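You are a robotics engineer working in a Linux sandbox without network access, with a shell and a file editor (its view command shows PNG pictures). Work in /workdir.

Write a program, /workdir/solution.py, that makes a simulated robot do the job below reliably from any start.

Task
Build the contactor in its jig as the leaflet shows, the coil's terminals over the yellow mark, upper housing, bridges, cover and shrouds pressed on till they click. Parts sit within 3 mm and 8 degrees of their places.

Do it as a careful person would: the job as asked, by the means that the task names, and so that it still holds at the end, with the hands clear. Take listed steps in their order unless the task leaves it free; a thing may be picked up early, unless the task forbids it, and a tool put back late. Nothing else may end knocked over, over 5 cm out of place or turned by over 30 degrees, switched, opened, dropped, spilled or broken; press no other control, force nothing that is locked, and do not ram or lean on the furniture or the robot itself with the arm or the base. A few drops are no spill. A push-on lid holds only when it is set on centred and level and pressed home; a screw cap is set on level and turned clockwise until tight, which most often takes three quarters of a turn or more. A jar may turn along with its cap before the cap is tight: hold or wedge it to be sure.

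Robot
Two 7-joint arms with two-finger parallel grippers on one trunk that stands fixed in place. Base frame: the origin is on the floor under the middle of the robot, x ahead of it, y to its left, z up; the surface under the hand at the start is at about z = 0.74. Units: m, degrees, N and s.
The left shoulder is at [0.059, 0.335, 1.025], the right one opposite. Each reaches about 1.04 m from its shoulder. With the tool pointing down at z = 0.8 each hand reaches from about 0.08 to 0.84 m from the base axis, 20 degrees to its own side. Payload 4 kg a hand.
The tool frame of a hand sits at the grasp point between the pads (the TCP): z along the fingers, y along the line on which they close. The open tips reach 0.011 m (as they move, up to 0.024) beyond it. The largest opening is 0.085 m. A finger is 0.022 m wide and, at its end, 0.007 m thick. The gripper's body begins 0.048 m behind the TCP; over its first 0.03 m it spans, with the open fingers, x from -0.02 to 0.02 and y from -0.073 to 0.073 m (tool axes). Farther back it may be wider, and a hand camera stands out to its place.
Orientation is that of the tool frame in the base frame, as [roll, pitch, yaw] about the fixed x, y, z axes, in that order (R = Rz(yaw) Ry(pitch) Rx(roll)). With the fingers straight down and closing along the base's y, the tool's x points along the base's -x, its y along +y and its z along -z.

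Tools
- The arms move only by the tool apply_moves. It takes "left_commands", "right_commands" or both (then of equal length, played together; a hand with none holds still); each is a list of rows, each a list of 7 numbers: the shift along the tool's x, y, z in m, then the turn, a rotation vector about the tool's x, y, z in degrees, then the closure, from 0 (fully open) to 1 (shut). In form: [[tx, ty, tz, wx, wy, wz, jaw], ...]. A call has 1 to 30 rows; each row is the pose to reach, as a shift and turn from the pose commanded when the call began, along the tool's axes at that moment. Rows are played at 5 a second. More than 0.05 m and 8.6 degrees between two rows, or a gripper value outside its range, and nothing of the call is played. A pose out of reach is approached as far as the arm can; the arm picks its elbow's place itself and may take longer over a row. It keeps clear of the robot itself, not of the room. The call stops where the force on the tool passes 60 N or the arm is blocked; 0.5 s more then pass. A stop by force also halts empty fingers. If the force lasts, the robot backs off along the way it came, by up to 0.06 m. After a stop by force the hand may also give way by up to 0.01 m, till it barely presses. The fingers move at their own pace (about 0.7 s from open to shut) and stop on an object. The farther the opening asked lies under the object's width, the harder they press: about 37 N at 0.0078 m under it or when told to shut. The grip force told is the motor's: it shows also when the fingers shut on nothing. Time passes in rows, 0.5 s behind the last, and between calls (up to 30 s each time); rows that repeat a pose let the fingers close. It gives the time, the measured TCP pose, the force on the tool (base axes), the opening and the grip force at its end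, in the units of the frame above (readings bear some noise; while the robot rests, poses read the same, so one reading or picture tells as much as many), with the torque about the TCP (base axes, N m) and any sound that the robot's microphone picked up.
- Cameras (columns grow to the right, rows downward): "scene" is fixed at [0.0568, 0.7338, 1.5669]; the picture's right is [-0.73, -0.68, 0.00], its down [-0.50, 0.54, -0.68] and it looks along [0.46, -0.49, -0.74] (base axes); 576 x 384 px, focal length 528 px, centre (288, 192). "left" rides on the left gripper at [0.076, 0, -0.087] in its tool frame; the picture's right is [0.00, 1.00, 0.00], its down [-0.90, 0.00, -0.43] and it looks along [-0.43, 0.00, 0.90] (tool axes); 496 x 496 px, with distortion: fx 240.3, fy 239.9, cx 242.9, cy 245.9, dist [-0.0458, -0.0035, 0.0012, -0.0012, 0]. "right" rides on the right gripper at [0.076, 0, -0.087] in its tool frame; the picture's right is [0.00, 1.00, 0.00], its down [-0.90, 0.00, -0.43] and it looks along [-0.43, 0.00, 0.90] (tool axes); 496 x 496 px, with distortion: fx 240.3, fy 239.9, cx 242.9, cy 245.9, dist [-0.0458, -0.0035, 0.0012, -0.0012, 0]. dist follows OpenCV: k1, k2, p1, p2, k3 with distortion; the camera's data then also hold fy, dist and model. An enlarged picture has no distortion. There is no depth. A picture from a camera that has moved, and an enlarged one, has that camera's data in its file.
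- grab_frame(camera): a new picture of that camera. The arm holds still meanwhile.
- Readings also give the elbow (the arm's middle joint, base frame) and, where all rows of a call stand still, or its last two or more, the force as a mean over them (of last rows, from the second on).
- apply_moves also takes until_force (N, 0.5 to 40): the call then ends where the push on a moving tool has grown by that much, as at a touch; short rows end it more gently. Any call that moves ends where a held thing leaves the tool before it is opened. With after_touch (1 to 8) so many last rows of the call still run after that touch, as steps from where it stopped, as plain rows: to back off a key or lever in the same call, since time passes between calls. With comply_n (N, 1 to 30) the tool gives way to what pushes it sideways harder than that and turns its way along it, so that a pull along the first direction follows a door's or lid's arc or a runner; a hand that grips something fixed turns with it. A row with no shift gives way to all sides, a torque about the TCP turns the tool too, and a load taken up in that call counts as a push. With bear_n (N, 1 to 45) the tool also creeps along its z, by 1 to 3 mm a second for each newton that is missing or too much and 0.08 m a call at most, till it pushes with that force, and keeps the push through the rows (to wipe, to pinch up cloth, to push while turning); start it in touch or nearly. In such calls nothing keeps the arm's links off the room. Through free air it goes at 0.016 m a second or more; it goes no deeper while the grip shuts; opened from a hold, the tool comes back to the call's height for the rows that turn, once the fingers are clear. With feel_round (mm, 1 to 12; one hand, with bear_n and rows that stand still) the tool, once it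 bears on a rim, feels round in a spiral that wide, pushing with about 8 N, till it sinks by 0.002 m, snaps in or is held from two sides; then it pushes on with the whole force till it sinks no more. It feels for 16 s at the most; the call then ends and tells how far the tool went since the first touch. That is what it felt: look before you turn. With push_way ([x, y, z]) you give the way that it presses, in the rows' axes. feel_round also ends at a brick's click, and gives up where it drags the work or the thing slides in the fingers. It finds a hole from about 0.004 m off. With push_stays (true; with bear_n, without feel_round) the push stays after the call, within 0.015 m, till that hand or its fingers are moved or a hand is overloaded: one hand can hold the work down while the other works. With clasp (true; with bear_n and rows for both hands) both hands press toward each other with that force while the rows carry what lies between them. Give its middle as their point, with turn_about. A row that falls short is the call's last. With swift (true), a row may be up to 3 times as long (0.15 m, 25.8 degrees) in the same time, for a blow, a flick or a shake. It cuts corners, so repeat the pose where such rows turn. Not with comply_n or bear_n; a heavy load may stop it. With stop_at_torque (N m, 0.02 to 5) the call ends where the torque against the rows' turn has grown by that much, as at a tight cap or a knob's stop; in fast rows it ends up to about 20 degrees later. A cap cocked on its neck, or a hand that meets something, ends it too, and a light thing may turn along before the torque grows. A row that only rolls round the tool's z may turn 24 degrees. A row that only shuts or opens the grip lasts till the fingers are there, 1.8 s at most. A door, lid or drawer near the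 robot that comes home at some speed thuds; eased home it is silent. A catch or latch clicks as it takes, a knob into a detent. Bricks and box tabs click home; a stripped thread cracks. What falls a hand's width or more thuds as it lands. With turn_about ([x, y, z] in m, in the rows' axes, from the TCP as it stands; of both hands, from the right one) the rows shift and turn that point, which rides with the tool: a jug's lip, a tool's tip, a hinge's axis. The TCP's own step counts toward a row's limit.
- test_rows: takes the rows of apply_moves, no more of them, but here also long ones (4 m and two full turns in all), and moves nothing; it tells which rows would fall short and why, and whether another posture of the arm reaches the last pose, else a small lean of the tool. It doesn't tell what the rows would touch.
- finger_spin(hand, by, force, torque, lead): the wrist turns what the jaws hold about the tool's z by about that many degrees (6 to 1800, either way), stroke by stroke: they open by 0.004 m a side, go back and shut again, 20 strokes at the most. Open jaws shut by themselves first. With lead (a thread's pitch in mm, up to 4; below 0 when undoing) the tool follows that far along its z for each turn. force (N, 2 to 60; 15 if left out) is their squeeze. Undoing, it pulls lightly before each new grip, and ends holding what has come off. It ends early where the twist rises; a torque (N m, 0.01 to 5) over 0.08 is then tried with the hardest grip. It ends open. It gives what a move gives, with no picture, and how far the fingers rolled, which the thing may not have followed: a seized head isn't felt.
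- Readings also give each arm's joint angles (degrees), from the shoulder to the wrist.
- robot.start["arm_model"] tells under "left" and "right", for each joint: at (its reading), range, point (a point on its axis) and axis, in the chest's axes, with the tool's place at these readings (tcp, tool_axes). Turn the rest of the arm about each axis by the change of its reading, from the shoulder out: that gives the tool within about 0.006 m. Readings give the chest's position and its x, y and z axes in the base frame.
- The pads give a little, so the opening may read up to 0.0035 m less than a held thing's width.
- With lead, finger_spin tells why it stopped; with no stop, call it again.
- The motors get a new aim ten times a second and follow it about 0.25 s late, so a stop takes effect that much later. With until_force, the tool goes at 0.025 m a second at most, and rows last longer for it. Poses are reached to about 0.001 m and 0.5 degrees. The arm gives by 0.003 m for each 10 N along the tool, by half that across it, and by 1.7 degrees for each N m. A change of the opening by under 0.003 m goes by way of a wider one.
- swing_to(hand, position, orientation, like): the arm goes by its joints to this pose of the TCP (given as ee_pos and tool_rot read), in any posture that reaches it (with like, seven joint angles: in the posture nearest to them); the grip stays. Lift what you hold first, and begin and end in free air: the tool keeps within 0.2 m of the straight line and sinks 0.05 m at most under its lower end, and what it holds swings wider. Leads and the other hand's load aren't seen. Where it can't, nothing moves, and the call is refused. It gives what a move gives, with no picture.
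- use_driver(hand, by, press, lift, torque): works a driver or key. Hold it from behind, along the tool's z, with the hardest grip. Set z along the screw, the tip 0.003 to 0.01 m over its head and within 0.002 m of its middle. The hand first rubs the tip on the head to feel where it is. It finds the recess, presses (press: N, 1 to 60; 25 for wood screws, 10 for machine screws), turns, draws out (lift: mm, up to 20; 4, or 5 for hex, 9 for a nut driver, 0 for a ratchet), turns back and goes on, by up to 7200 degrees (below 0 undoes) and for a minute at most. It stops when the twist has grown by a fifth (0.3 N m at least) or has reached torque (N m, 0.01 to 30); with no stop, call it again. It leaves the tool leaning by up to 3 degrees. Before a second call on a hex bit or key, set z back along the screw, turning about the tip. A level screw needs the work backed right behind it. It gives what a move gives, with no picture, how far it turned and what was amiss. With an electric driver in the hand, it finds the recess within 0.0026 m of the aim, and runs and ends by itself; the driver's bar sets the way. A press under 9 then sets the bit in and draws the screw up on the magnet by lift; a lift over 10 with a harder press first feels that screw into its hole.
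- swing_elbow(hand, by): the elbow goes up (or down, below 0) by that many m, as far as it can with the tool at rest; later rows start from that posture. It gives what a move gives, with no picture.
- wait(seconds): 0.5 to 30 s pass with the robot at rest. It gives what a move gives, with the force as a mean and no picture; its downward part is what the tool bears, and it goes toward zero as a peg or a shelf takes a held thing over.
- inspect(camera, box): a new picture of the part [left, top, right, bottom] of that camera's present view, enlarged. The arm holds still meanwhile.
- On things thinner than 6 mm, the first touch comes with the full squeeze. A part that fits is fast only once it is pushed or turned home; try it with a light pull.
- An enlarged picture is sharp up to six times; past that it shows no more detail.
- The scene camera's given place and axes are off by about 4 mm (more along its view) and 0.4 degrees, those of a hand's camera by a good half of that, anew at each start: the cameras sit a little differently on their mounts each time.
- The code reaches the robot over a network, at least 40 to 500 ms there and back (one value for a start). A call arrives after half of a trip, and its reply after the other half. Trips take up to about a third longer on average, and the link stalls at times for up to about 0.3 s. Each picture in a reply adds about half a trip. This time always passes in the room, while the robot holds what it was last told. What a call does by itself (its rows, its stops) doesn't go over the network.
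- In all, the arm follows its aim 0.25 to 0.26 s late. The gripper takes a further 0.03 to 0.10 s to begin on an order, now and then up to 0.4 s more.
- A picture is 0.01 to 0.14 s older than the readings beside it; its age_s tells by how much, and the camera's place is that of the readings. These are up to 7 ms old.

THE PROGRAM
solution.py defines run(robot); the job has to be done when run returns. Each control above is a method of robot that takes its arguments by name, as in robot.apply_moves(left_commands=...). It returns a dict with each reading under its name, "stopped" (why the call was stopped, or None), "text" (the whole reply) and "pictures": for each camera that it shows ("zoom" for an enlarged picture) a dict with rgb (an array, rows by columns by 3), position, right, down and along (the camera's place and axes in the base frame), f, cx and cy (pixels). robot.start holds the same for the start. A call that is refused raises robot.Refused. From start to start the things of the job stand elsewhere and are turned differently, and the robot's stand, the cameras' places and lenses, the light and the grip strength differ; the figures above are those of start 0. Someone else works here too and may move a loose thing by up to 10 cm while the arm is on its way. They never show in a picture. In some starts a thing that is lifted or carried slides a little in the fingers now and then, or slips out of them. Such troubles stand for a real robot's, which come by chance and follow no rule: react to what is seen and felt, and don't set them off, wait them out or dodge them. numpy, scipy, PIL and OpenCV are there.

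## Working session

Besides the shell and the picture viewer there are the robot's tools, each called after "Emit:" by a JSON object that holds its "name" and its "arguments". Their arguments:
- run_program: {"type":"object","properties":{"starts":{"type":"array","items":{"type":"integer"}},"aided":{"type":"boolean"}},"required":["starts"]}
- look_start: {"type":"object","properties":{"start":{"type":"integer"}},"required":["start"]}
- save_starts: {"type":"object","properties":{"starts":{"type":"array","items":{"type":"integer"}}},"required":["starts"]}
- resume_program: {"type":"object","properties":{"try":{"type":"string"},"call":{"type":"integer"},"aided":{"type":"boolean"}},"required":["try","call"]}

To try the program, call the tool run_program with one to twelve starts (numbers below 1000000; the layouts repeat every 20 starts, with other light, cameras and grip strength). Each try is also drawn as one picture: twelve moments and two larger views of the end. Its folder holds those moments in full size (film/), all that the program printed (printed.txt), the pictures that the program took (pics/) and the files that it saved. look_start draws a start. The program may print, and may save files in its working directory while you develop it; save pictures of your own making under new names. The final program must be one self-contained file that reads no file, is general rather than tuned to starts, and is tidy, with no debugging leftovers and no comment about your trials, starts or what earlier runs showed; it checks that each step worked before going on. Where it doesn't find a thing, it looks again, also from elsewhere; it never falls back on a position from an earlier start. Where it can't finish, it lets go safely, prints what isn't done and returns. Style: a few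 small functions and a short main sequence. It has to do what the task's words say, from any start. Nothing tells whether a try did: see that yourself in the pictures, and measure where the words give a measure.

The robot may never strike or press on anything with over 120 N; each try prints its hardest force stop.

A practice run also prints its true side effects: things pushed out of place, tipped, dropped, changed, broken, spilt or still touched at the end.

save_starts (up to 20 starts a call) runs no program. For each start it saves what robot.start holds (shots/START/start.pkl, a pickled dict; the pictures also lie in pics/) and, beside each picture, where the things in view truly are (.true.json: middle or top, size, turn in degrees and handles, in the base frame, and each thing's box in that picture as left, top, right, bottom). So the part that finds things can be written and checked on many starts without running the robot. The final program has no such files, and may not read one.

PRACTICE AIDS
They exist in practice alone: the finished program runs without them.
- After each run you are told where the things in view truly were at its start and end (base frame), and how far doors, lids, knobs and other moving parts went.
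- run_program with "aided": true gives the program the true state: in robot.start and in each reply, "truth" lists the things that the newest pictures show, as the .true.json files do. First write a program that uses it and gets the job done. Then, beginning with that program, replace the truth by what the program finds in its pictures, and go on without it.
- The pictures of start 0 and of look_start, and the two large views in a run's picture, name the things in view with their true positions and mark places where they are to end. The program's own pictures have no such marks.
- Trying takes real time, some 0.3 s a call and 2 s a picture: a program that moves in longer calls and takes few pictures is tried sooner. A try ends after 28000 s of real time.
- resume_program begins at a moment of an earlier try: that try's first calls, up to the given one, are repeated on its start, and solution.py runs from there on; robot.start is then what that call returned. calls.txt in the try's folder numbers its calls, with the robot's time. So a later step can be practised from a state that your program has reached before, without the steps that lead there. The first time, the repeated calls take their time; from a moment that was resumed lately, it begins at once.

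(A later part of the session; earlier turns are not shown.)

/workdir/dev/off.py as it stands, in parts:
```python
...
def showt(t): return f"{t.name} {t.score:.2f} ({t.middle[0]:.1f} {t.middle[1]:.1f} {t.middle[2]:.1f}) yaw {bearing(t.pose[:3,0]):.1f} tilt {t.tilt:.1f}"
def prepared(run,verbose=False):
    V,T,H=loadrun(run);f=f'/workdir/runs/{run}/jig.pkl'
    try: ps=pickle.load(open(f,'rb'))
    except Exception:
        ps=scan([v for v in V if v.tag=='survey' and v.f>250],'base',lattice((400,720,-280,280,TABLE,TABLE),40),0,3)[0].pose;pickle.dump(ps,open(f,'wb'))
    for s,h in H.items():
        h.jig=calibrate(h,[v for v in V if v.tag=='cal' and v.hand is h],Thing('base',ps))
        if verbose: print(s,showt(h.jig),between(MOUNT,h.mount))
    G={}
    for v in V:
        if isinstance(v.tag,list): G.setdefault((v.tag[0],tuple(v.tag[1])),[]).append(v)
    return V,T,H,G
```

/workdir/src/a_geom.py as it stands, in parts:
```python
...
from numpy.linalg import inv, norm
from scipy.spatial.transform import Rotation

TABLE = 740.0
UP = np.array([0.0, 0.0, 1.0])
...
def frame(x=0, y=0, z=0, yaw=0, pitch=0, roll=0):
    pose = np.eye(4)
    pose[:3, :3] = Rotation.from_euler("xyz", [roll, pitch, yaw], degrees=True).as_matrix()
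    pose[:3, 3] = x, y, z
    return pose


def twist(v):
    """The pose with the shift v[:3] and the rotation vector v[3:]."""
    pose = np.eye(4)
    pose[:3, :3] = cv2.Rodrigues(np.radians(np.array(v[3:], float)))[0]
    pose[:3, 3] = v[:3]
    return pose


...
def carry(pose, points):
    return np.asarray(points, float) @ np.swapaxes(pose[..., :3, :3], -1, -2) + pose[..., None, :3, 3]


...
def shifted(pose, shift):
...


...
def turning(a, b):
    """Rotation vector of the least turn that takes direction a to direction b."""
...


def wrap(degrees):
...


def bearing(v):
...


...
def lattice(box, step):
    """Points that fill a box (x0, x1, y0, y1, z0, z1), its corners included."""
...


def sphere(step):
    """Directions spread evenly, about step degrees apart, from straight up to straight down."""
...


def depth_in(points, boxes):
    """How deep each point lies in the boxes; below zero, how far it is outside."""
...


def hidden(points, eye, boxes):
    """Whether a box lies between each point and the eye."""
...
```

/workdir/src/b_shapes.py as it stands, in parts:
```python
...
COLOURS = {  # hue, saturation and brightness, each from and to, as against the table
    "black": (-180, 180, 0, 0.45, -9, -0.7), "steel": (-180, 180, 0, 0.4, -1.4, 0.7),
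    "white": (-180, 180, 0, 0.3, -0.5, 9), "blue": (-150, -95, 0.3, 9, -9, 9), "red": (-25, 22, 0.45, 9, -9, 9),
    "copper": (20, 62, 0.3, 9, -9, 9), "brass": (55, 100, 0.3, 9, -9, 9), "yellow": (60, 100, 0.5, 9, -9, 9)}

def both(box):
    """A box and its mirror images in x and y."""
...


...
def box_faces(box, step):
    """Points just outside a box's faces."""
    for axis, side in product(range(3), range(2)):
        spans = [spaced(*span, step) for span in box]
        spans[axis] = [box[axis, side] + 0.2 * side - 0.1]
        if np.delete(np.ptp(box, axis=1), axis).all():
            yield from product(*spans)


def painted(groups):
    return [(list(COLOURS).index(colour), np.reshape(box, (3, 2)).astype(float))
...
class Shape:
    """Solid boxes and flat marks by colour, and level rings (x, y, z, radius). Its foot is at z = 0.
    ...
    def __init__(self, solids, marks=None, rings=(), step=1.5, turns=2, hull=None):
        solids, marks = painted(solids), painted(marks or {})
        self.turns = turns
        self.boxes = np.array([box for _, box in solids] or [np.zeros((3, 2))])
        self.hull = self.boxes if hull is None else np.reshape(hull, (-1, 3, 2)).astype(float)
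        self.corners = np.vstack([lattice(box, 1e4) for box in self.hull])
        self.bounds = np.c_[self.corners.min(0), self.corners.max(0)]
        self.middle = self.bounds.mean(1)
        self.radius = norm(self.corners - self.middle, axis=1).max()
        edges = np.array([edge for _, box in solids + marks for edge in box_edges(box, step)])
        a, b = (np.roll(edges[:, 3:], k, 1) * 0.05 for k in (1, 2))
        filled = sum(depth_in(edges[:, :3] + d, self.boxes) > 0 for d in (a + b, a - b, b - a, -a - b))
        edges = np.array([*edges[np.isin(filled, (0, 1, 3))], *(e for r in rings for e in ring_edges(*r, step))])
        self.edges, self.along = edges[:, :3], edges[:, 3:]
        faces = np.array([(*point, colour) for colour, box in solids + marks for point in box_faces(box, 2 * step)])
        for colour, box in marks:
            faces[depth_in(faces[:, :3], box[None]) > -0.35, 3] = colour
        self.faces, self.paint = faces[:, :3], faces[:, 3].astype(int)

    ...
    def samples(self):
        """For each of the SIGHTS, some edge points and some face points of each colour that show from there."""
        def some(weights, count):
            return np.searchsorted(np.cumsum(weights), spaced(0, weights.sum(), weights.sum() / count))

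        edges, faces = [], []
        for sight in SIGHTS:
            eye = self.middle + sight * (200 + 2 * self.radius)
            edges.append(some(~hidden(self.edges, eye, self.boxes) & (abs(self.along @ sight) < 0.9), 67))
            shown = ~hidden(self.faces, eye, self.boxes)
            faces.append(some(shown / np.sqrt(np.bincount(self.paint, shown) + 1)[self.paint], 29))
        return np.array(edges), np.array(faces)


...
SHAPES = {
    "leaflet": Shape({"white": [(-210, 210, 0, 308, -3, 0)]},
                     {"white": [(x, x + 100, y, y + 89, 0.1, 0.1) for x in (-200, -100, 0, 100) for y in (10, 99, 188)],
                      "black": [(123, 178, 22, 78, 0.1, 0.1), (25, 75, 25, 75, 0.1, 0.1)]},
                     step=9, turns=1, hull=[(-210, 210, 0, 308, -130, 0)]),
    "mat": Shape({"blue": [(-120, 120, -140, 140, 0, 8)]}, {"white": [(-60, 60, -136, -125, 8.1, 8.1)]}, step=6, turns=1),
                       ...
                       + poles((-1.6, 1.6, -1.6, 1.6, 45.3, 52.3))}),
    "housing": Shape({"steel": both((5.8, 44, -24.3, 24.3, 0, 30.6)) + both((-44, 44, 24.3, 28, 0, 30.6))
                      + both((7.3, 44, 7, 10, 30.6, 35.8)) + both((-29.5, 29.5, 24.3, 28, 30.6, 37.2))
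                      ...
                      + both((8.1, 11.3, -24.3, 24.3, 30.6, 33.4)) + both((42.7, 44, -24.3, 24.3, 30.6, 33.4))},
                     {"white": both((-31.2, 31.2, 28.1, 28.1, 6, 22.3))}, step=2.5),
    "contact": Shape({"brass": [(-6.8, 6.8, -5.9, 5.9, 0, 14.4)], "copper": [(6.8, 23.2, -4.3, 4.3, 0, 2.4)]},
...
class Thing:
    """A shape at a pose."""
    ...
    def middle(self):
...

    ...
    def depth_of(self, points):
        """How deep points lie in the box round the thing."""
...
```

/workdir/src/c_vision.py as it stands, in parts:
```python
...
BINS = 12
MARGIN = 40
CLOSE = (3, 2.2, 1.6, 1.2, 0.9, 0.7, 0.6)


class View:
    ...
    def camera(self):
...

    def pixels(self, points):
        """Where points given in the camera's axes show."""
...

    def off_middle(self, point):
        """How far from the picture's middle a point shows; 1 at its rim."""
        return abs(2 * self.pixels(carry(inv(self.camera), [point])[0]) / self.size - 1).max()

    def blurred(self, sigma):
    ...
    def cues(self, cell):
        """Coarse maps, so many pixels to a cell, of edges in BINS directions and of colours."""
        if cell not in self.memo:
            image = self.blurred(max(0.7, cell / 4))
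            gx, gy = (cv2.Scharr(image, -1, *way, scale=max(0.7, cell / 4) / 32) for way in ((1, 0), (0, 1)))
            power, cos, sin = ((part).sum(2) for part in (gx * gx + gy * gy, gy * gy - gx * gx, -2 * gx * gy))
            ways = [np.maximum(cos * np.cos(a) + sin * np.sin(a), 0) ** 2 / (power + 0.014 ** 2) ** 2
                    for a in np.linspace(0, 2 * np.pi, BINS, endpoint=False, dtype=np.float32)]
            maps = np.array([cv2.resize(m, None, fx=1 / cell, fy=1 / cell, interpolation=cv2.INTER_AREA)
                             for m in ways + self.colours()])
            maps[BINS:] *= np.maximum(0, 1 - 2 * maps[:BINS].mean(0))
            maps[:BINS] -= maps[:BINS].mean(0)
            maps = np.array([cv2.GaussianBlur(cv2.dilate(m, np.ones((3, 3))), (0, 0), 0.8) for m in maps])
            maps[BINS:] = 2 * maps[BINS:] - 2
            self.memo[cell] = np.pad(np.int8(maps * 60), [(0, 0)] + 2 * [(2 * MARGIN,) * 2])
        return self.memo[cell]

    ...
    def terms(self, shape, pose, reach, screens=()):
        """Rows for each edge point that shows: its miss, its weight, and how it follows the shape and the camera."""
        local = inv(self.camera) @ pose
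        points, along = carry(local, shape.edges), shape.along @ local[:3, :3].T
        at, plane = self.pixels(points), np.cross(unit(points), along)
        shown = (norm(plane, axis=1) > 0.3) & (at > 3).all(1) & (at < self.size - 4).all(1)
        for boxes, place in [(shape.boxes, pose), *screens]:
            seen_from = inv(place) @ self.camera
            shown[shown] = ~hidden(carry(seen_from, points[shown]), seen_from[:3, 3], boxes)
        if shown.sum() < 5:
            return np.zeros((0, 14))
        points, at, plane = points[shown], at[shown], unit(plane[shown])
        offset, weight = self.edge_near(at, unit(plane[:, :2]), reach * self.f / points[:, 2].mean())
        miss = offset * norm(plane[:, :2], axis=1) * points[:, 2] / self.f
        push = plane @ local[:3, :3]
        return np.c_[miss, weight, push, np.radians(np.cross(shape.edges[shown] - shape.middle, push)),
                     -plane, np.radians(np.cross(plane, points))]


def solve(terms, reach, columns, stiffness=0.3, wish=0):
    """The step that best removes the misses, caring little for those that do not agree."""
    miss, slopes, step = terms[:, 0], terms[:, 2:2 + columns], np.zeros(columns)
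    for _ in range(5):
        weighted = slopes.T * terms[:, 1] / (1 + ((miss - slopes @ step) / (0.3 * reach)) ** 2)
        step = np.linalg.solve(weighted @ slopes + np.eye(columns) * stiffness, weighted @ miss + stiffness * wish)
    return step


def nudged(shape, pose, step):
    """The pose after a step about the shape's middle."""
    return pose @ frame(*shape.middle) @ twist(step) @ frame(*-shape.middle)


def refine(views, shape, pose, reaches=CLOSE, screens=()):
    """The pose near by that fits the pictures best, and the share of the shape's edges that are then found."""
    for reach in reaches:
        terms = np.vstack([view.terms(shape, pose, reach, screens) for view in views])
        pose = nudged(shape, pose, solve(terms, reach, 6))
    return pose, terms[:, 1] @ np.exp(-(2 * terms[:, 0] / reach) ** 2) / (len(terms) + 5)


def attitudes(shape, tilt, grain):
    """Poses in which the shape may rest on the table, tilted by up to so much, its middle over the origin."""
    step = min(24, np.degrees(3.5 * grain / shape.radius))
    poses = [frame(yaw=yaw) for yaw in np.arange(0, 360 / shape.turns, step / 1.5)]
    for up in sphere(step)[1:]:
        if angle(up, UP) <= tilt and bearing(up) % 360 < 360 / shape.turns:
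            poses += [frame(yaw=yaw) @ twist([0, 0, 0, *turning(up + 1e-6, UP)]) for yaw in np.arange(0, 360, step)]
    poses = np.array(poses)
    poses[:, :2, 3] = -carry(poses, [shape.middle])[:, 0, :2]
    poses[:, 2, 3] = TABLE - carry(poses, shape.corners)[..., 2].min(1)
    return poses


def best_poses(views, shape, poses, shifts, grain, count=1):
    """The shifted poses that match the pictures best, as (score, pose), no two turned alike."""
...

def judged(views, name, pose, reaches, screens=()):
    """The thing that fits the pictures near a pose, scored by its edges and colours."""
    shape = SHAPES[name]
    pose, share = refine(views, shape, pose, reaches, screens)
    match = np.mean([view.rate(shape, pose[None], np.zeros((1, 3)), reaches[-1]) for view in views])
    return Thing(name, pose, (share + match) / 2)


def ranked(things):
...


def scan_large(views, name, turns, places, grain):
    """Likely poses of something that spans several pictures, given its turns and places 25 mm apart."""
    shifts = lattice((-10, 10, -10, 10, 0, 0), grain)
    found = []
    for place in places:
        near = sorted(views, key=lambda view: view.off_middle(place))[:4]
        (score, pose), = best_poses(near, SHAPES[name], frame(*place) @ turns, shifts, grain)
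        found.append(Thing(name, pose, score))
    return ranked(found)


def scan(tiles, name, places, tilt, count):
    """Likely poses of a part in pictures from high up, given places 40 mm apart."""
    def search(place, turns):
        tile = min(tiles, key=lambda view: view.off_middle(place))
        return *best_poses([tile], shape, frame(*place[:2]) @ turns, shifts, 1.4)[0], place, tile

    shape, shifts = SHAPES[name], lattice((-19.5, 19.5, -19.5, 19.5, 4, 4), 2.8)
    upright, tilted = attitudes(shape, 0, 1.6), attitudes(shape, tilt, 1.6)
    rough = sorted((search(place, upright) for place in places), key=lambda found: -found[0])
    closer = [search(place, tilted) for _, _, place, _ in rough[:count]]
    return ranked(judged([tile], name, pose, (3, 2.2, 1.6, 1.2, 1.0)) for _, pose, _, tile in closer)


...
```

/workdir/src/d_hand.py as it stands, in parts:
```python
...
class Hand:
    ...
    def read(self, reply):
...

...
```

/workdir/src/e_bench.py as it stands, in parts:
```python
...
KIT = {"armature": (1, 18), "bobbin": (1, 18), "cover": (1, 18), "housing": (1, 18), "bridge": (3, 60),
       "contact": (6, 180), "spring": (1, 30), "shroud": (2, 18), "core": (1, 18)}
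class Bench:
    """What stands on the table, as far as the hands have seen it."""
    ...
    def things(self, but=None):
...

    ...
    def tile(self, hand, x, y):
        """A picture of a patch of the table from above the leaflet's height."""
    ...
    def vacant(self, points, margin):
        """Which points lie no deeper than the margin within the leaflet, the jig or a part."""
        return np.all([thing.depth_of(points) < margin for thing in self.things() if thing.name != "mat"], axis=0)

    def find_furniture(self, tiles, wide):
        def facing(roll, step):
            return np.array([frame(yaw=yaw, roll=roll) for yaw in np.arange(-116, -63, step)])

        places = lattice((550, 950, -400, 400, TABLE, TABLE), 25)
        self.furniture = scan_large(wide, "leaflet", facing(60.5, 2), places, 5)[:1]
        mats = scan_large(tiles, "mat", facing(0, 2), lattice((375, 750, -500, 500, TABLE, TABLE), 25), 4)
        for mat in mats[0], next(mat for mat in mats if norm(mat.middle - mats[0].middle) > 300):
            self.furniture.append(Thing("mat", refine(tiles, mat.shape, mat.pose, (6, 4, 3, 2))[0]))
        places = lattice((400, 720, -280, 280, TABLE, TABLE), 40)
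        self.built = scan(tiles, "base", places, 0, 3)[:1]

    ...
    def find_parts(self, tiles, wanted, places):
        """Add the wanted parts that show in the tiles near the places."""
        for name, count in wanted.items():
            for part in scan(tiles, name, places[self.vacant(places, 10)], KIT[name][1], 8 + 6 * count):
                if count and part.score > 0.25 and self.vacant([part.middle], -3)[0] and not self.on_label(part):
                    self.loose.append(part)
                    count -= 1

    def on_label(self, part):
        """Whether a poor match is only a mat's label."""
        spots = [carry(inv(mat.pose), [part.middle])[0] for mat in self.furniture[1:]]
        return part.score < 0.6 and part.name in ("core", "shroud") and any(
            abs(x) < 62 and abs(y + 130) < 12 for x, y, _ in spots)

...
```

View /workdir/pics/m.png

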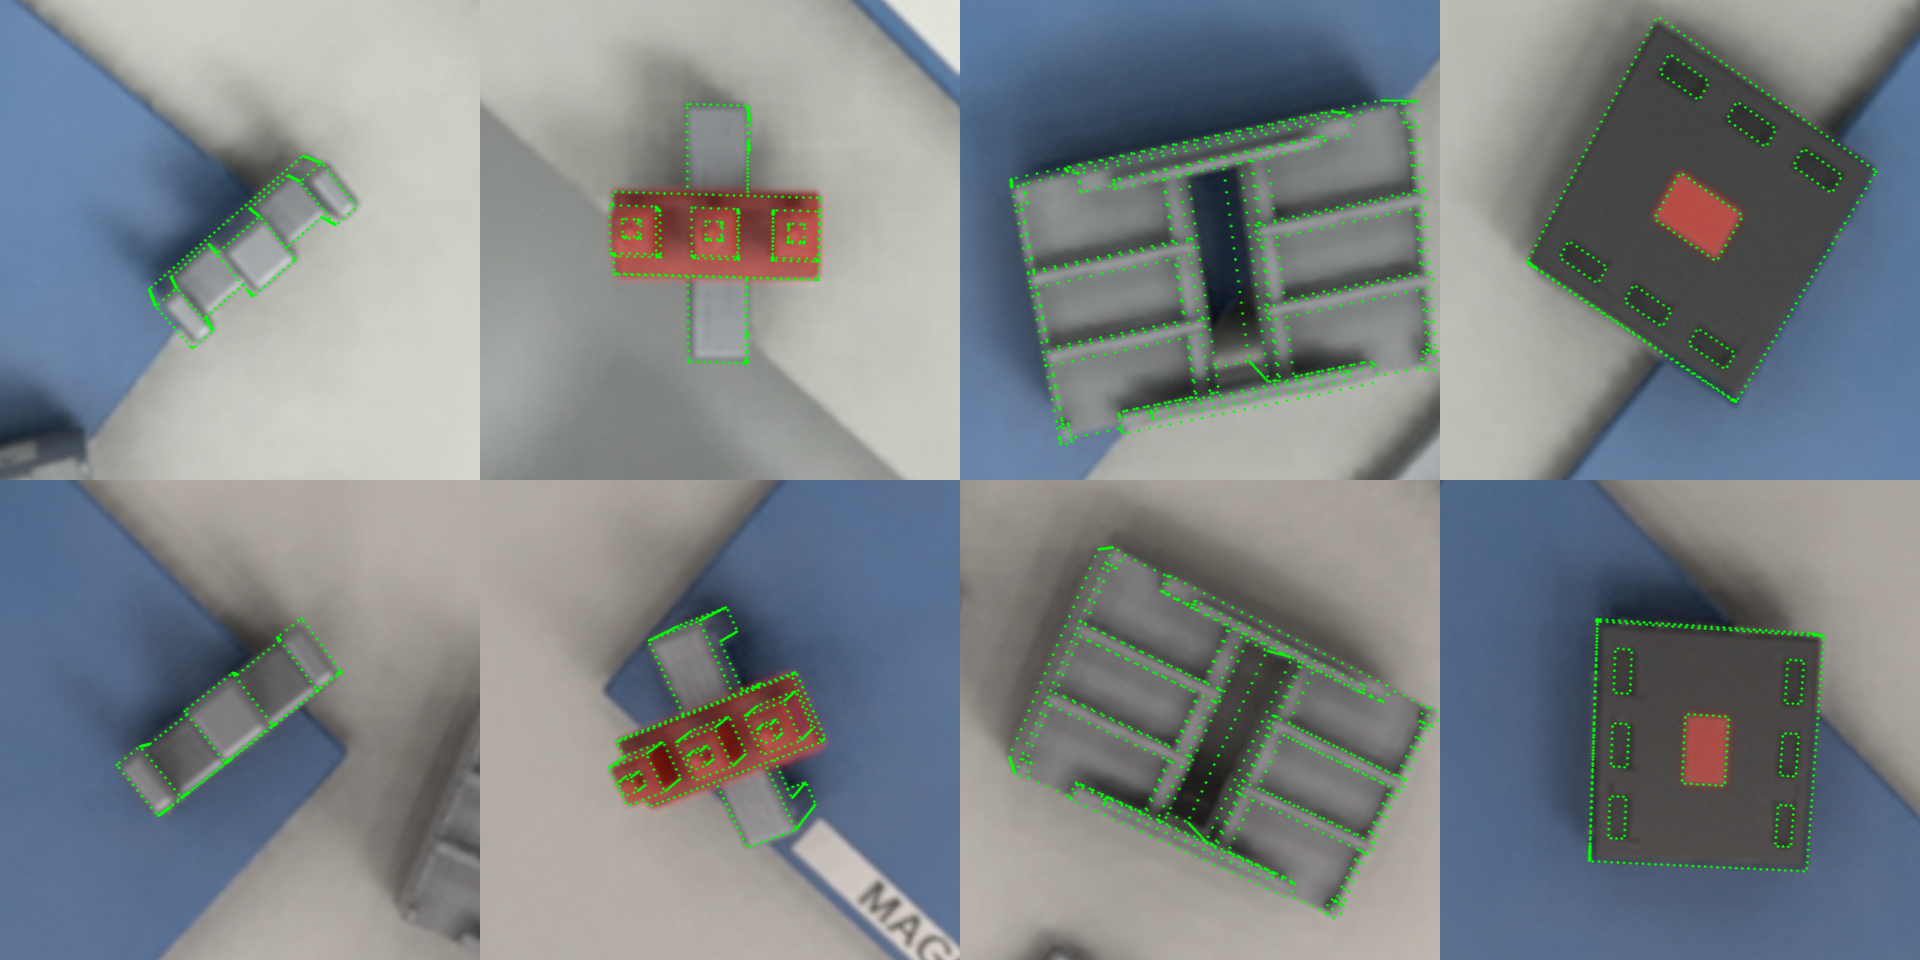

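```bash
cd /workdir && python - <<'E'
s=open('src/b_shapes.py').read()
s=s.replace('''    "black": (-180, 180, 0, 0.45, -9, -0.7), "steel": (-180, 180, 0, 0.4, -1.4, 0.7),
    "white": (-180, 180, 0, 0.3, -0.5, 9), "blue": (-150, -95, 0.3, 9, -9, 9), "red": (-25, 22, 0.45, 9, -9, 9),
    "copper": (20, 62, 0.3, 9, -9, 9), "brass": (55, 100, 0.3, 9, -9, 9), "yellow": (60, 100, 0.5, 9, -9, 9)}''',
'''    "black": (-180, 180, 0, 0.45, -9, -0.6), "grey": (-180, 180, 0, 0.45, -9, -0.3),
    "steel": (-180, 180, 0, 0.4, -9, 9), "white": (-180, 180, 0, 0.3, -0.7, 9),
    "blue": (-150, -95, 0.3, 9, -9, 9), "red": (-25, 22, 0.45, 9, -9, 9), "yellow": (60, 100, 0.5, 9, -9, 9),
    "copper": (20, 66, 0.25, 9, -9, 9), "brass": (50, 100, 0.25, 9, -9, 9)}''')
s=s.replace('''"housing": Shape({"steel"''','''"housing": Shape({"grey"''').replace('''{"white": both((-31.2, 31.2''','''{"steel": both((-31.2, 31.2''')
s=s.replace('''    """Points just outside a box's faces."""''','''    """Points just outside a box's faces, each with the axis that its face looks along."""''')
s=s.replace("            yield from product(*spans)\n\n\ndef painted","            yield from product(*spans, [axis])\n\n\ndef painted")
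s=s.replace("faces[depth_in(faces[:, :3], box[None]) > -0.35, 3] = colour","faces[depth_in(faces[:, :3], box[None]) > -0.35, 4] = colour")
s=s.replace("self.faces, self.paint = faces[:, :3], faces[:, 3].astype(int)","self.faces, (self.facing, self.paint) = faces[:, :3], faces[:, 3:].T.astype(int)")
s=s.replace("shown = ~hidden(self.faces, eye, self.boxes)\n","shown = ~hidden(self.faces, eye, self.boxes) * (sight[self.facing] ** 2 + 0.001)\n")
open('src/b_shapes.py','w').write(s)
s=open('src/c_vision.py').read()
s=s.replace('''            maps[BINS:] *= np.maximum(0, 1 - 2 * maps[:BINS].mean(0))
''','')
a=s.index('def refine');b=s.index('def attitudes')
s=s[:a]+'''def refine(views, shape, pose, reaches=CLOSE, screens=(), stiffness=FREE):
    """The pose near by that fits the pictures best, and the share of the shape's edges that are then found."""
    for reach in reaches:
        terms = np.vstack([view.terms(shape, pose, reach, screens) for view in views])
        pose = nudged(shape, pose, solve(terms, reach, stiffness))
    return pose, terms[:, 1] @ np.exp(-(2 * terms[:, 0] / reach) ** 2) / (len(terms) + 5)


'''+s[b:]
a=s.index('def solve');b=s.index('def nudged')
s=s[:a]+'''def solve(terms, reach, stiffness):
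    """The step that best removes the misses, caring little for those that do not agree."""
    miss, slopes, step = terms[:, 0], terms[:, 2:2 + len(stiffness)], np.zeros(len(stiffness))
    for _ in range(5):
        weighted = slopes.T * terms[:, 1] / (1 + ((miss - slopes @ step) / (0.3 * reach)) ** 2)
        step = np.linalg.solve(weighted @ slopes + stiffness, weighted @ miss)
    return step


'''+s[b:]
s=s.replace("CLOSE = (3, 2.2, 1.6, 1.2, 0.9, 0.7, 0.6)\n","CLOSE = (3, 2.2, 1.6, 1.2, 0.9, 0.7, 0.6)\nFREE = np.diag([0.3, 0.3, 0.3, 0.05, 0.05, 0.05])\n")
s=s.replace('''def attitudes(''','''def confined(way):
    """A stiffness that allows no shift along a direction, and no turn but about it."""
    across = np.outer(way, way)
    return FREE + 1e6 * np.block([[across, 0 * across], [0 * across, np.eye(3) - across]])


def attitudes(''')
s=s.replace('''def judged(views, name, pose, reaches, screens=()):''','''def judged(views, name, pose, reaches=CLOSE, screens=(), stiffness=FREE):''').replace("refine(views, shape, pose, reaches, screens)\n    match","refine(views, shape, pose, reaches, screens, stiffness)\n    match")
a=s.index('def scan(');
s=s[:a]+'''def scan(tiles, name, places, tilt, count, screens=()):
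    """Likely poses of a part in pictures from high up, given places 40 mm apart."""
    def search(place, tile, turns):
        return *best_poses([tile], shape, frame(*place[:2]) @ turns, shifts, 1.4)[0], place, tile

    shape, shifts = SHAPES[name], lattice((-19.5, 19.5, -19.5, 19.5, 4, 4), 2.8)
    upright, tilted = attitudes(shape, 0, 1.6), attitudes(shape, tilt, 1.6)
    aside = np.array([tile.off_middle(places) + tile.screened(places, screens) for tile in tiles]).T
    rough = [search(place, tiles[off.argmin()], upright) for place, off in zip(places, aside) if off.min() < 1]
    closer = [search(place, tile, tilted) for _, _, place, tile in sorted(rough, key=lambda found: -found[0])[:count]]
    return ranked(judged([tile], name, pose, (3, 2.2, 1.6, 1.2, 1.0)) for _, pose, _, tile in closer)


def laid_flat(shape, pose, floor):
    """The pose turned onto its nearest face and set on a floor."""
    up = pose[2, :3]
    level = nudged(shape, pose, [0, 0, 0, *turning(np.sign(up) * (abs(up) == abs(up).max()), up)])
    return shifted(level, UP * (floor - carry(level, shape.corners)[:, 2].min()))


def pin_down(views, name, point, tilt):
    """The pose of a part that lies within about 10 mm of a point, from close pictures."""
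    shape = SHAPES[name]
    grain = max(1.0, shape.radius / 30)
    shifts = lattice((-11, 11, -11, 11, -1, 9), 2 * grain)
    starts = best_poses(views, shape, frame(*point[:2]) @ attitudes(shape, tilt, grain), shifts, grain, 6)
    best = ranked(judged(views, name, pose) for _, pose in starts)[0]
    best = ranked([best] + [judged(views, name, shifted(best.pose, 1.5 * way), CLOSE[2:]) for way in sphere(60)])[0]
    flat = [laid_flat(shape, best.pose, floor) for floor in (TABLE, TABLE + 8)]
    flat = ranked(judged(views, name, pose, stiffness=confined(pose[2, :3])) for pose in flat)[0]
    return flat if flat.score > best.score - 0.04 else best


def calibrate(hand, views, jig):
    """Correct the hand camera's place from pictures of the jig, and give the jig as this hand sees it."""
    pose = laid_flat(jig.shape, jig.pose, TABLE)
    for reach in (5, 4, 3, 2, 1.5, 1, 1, 0.7, 0.7):
        terms = [view.terms(jig.shape, pose, reach) for view in views]
        step = solve(np.vstack(terms), reach, block_diag(confined(UP), FREE))
        pose, hand.mount = nudged(jig.shape, pose, step[:6]), hand.mount @ twist(step[6:])
    return judged(views, jig.name, pose, CLOSE[-2:], stiffness=confined(UP))


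'''
s=s.replace('''    def off_middle(self, point):
        """How far from the picture's middle a point shows; 1 at its rim."""
        return abs(2 * self.pixels(carry(inv(self.camera), [point])[0]) / self.size - 1).max()
''','''    def off_middle(self, points):
        """How far from the picture's middle points show; 1 at its rim."""
        return abs(2 * self.pixels(carry(inv(self.camera), points)) / self.size - 1).max(-1)

    def screened(self, points, screens):
        """Which points lie behind the screens, given as (boxes, pose)."""
        behind = np.zeros(len(points), bool)
        for boxes, pose in screens:
            local = carry(inv(pose), np.vstack([points[~behind], self.camera[:3, 3]]))
            behind[~behind] = hidden(local[:-1], local[-1], boxes)
        return behind
''')
s=s.replace('''        for boxes, place in [(shape.boxes, pose), *screens]:
            seen_from = inv(place) @ self.camera
            shown[shown] = ~hidden(carry(seen_from, points[shown]), seen_from[:3, 3], boxes)
''','''        shown[shown] = ~self.screened(carry(pose, shape.edges[shown]), [(shape.boxes, pose), *screens])
''')
s=s.replace("view.off_middle(place))[:4]","view.off_middle([place]))[:4]")
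open('src/c_vision.py','w').write(s)
s=open('src/a_geom.py').read()
s=s.replace("from scipy.spatial","from scipy.linalg import block_diag\nfrom scipy.spatial")
open('src/a_geom.py','w').write(s)
s=open('src/e_bench.py').read()
s=s.replace('''        self.furniture = scan_large(wide, "leaflet", facing(60.5, 2), places, 5)[:1]
''','''        pose = scan_large(wide, "leaflet", facing(60.5, 2), places, 5)[0].pose
        self.furniture = [judged(wide, "leaflet", pose, (12, 9, 6, 4, 3), stiffness=confined(pose[2, :3]))]
''')
s=s.replace('''            self.furniture.append(Thing("mat", refine(tiles, mat.shape, mat.pose, (6, 4, 3, 2))[0]))''','''            self.furniture.append(judged(tiles, "mat", mat.pose, (6, 4, 3, 2), stiffness=confined(UP)))''')
s=s.replace('''        return np.all([thing.depth_of(points) < margin for thing in self.things() if thing.name != "mat"], axis=0)''','''        return np.all([thing.depth_of(points) < (-12 if thing.name == "leaflet" else margin)
                       for thing in self.things() if thing.name != "mat"], axis=0)''')
s=s.replace('''        for name, count in wanted.items():
            for part in scan(tiles, name, places[self.vacant(places, 10)], KIT[name][1], 8 + 6 * count):''','''        screens = [(leaflet.shape.hull, leaflet.pose) for leaflet in self.furniture[:1]]
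        for name, count in wanted.items():
            for part in scan(tiles, name, places[self.vacant(places, 10)], KIT[name][1], 14 + 4 * count, screens):''')
s=s.replace("part.score < 0.6 and part.name","part.score < 0.68 and part.name")
open('src/e_bench.py','w').write(s)
s=open('dev/off.py').read()
s=s.replace("if v.tag=='cal' and v.hand is h]","if v.hand is h and (v.tag=='cal' or v.tag=='survey' and v.f>250 and v.off_middle([ps[:3,3]])<.9)]")
open('dev/off.py','w').write(s)
E
cd dev; cat > t1.py <<'E'
from off import *
for run in sys.argv[1:]:
    V,T,H,G=prepared(run,True);S=[v for v in V if v.tag=='survey' and v.f>250];W=[v for v in V if v.tag=='survey' and v.f<=250]
    B=Bench.__new__(Bench);B.furniture,B.built,B.loose=[],[],[];t=time.time();B.find_furniture(S,W);print(*map(showt,B.things()),sep='\n');print(time.time()-t)
    B.find_parts(S,{n:k[0] for n,k in KIT.items()},lattice((260,900,-620,620,TABLE+10,TABLE+10),40));print(time.time()-t)
    print(*[f"{p.name} {p.score:.2f}"+('*' if any(n==p.name and norm((c-p.middle)[:2])<10 for n,c,_ in T) else '(%d,%d)'%tuple(p.middle[:2])) for p in B.loose])
E
cat > t3.py <<'E'
from off import *
for run in sys.argv[1:]:
  V,T,H,G=prepared(run)
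  for (n,c),vs in G.items():
    t0=time.time();t=pin_down(vs,n,np.array(c),KIT[n][1]);_,q=refine(vs,t.shape,t.pose,(.6,))
    print(showt(t),'share %.2f %.1fs'%(q,time.time()-t0),[(t.middle-c,round(wrap((bearing(t.pose[:3,0])-k['yaw'])*2)/2,1),k['tilt']) for m,c,k in T if m==n and norm(c-t.middle)<15])
E
python t1.py 009_start0 009_start5 > o1.txt & python t3.py 009_start0 009_start5 | sed 's/array//g;s/np.float64//g'; wait; cat o1.txt
```

```text
contact 0.53 (432.0 5.4 755.0) yaw -165.3 tilt 90.0 share 0.62 4.3s [(([-0.04,  0.41,  0.  ]), (-83.3), 90)]
contact 0.46 (697.2 50.5 747.2) yaw -137.5 tilt 0.0 share 0.58 4.3s [(([ 0.16, -0.46,  0.2 ]), (1.5), 0)]
bridge 0.62 (459.4 107.9 746.6) yaw -167.8 tilt 0.0 share 0.71 1.9s [(([-0.65, -0.07, -0.4 ]), (0.2), 0)]
bobbin 0.49 (406.1 173.3 756.0) yaw -58.7 tilt 0.0 share 0.61 3.5s [(([ 0.09,  0.31, -0.05]), (0.3), 0)]
contact 0.48 (496.9 182.1 747.2) yaw -40.7 tilt 0.0 share 0.55 4.0s [(([-0.14,  0.08,  0.2 ]), (-0.7), 0)]
housing 0.08 (585.4 210.2 768.6) yaw -86.2 tilt 0.0 share 0.23 7.8s []
armature 0.49 (364.3 345.4 766.0) yaw -140.4 tilt 0.0 share 0.55 2.9s [(([-0.72, -0.56,  0.  ]), (0.6), 0)]
core 0.29 (852.6 431.4 769.4) yaw -99.9 tilt 18.8 share 0.40 1.2s []
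cover 0.63 (621.9 517.6 756.4) yaw 8.7 tilt 11.1 share 0.72 1.1s [(([-0.11, -0.38, -0.61]), (-0.3), 11)]
spring 0.57 (571.9 586.3 746.0) yaw 19.6 tilt 0.0 share 0.63 0.7s [(([-0.1 ,  0.27,  0.  ]), (18.6), 0)]
bridge 0.66 (535.7 -6.6 751.9) yaw -35.6 tilt 14.7 share 0.78 2.0s [(([-0.27,  0.44,  0.87]), (0.4), 15)]
shroud 0.58 (627.5 -21.6 753.7) yaw 154.0 tilt 10.1 share 0.69 1.3s [(([-0.45, -1.57, -1.27]), (0.0), 9)]
shroud 0.63 (630.2 -154.5 760.7) yaw 104.2 tilt 1.3 share 0.68 0.9s []
contact 0.56 (652.7 -215.9 755.4) yaw 14.0 tilt 3.1 share 0.68 4.4s [(([0.65, 0.09, 0.45]), (1.0), 0)]
contact 0.59 (388.2 -221.6 747.2) yaw 19.0 tilt 0.0 share 0.72 4.3s [(([0.16, 0.39, 0.2 ]), (0.0), 0)]
bridge 0.68 (569.4 -228.1 755.2) yaw 144.1 tilt 1.0 share 0.76 1.4s [(([ 0.41, -0.05,  0.24]), (0.1), 0)]
contact 0.57 (516.9 -324.7 748.0) yaw -35.5 tilt 2.7 share 0.71 4.3s [(([ 0.88, -0.68,  1.02]), (0.5), 0)]
bobbin 0.46 (446.4 6.5 756.0) yaw 51.8 tilt 0.0 share 0.66 1.9s [(([ 0.38,  0.47, -0.05]), (-0.2), 0)]
housing 0.55 (713.5 59.1 760.6) yaw 103.8 tilt 0.0 share 0.60 3.0s [(([0.53, 0.08, 0.6 ]), (-0.2), 0)]
contact 0.49 (419.9 77.7 747.2) yaw 176.9 tilt 0.0 share 0.63 4.4s [(([-0.05, -0.26,  0.2 ]), (-0.1), 0)]
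bridge 0.61 (460.3 87.7 746.6) yaw 97.8 tilt 0.0 share 0.73 1.5s [(([ 0.33, -0.27, -0.4 ]), (-0.2), 0)]
spring 0.61 (603.6 230.7 754.0) yaw -3.1 tilt 0.0 share 0.68 0.5s [(([ 0.63, -0.32,  0.  ]), (72.9), 0)]
cover 0.56 (687.2 280.3 758.9) yaw -54.8 tilt 0.0 share 0.62 0.9s [(([ 0.24,  0.27, -0.1 ]), (0.2), 0)]
armature 0.47 (463.4 359.6 774.0) yaw 59.3 tilt 0.0 share 0.55 1.9s [(([ 0.42, -0.39,  0.  ]), (0.3), 0)]
core 0.45 (797.6 -47.7 754.7) yaw 84.1 tilt 0.0 share 0.59 1.0s []
contact 0.52 (447.2 -72.3 747.2) yaw -108.0 tilt 0.0 share 0.65 4.0s [(([ 0.16, -0.31,  0.2 ]), (-0.0), 0)]
bridge 0.65 (635.0 -155.4 750.8) yaw -90.8 tilt 14.4 share 0.75 1.3s [(([ 0.  , -0.36, -0.24]), (0.2), 14)]
contact 0.57 (704.5 -196.1 748.8) yaw -156.8 tilt 126.5 share 0.70 4.0s [(([ 0.51, -0.13, -0.24]), (1.2), 123)]
bridge 0.61 (610.3 -217.6 754.6) yaw -71.0 tilt 0.0 share 0.73 1.3s [(([ 0.3 ,  0.44, -0.4 ]), (-0.0), 0)]
shroud 0.66 (673.1 -246.4 758.6) yaw 100.6 tilt 1.2 share 0.79 0.8s [(([ 0.05,  0.55, -0.4 ]), (-0.4), 0)]
contact 0.51 (483.6 -320.9 755.2) yaw -22.9 tilt 0.0 share 0.66 3.9s [(([0.56, 0.12, 0.2 ]), (0.1), 0)]
contact 0.48 (588.4 -343.8 755.2) yaw 29.6 tilt 0.0 share 0.66 3.8s [(([0.38, 0.16, 0.2 ]), (-0.4), 0)]
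shroud 0.65 (664.2 -369.7 759.3) yaw 48.7 tilt 0.0 share 0.75 0.7s []
contact 0.57 (385.3 -441.0 747.2) yaw 111.1 tilt 0.0 share 0.70 3.8s [(([ 0.25, -0.03,  0.2 ]), (1.1), 0)]
left base 0.64 (590.2 125.0 769.7) yaw -90.1 tilt 0.0 [-1.35  2.32  1.6   0.02  0.18  0.32]
right base 0.62 (590.0 125.0 769.6) yaw -89.8 tilt 0.0 [ 0.15  0.14  2.07 -0.28 -0.03 -0.29]
leaflet 0.41 (906.9 218.5 842.0) yaw -98.3 tilt 60.5
mat 0.46 (560.1 -133.6 744.0) yaw -90.0 tilt 0.0
mat 0.36 (560.4 383.5 744.0) yaw -89.9 tilt 0.0
base 0.61 (590.1 123.8 771.5) yaw -89.9 tilt 0.3
9.945578813552856
39.499837160110474
armature 0.53* bobbin 0.55* cover 0.64* housing 0.56* bridge 0.74* bridge 0.69* bridge 0.65* contact 0.69* contact 0.69* contact 0.66* contact 0.65* contact 0.65* contact 0.57* spring 0.69* shroud 0.79(630,-153) shroud 0.76* core 0.70(425,419)
left base 0.61 (590.1 -24.9 769.7) yaw -90.0 tilt 0.0 [ 2.94  0.77  0.75 -0.27 -0.15  0.14]
right base 0.61 (589.9 -24.6 769.7) yaw -90.0 tilt 0.0 [ 1.85 -1.75  2.66 -0.15 -0.04  0.16]
leaflet 0.46 (924.0 -14.5 842.0) yaw -95.9 tilt 60.5
mat 0.45 (560.3 -284.6 744.0) yaw -90.0 tilt 0.0
mat 0.27 (560.4 260.4 744.0) yaw -96.0 tilt 0.0
base 0.63 (590.0 -25.0 770.4) yaw -90.5 tilt 1.1
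9.168976068496704
28.63016104698181
armature 0.57* bobbin 0.53* cover 0.56* housing 0.57* bridge 0.69* bridge 0.65* bridge 0.63* contact 0.74* contact 0.72* contact 0.66* contact 0.65* contact 0.64* contact 0.58* spring 0.65* shroud 0.79(663,-371) shroud 0.74* core 0.64*
```

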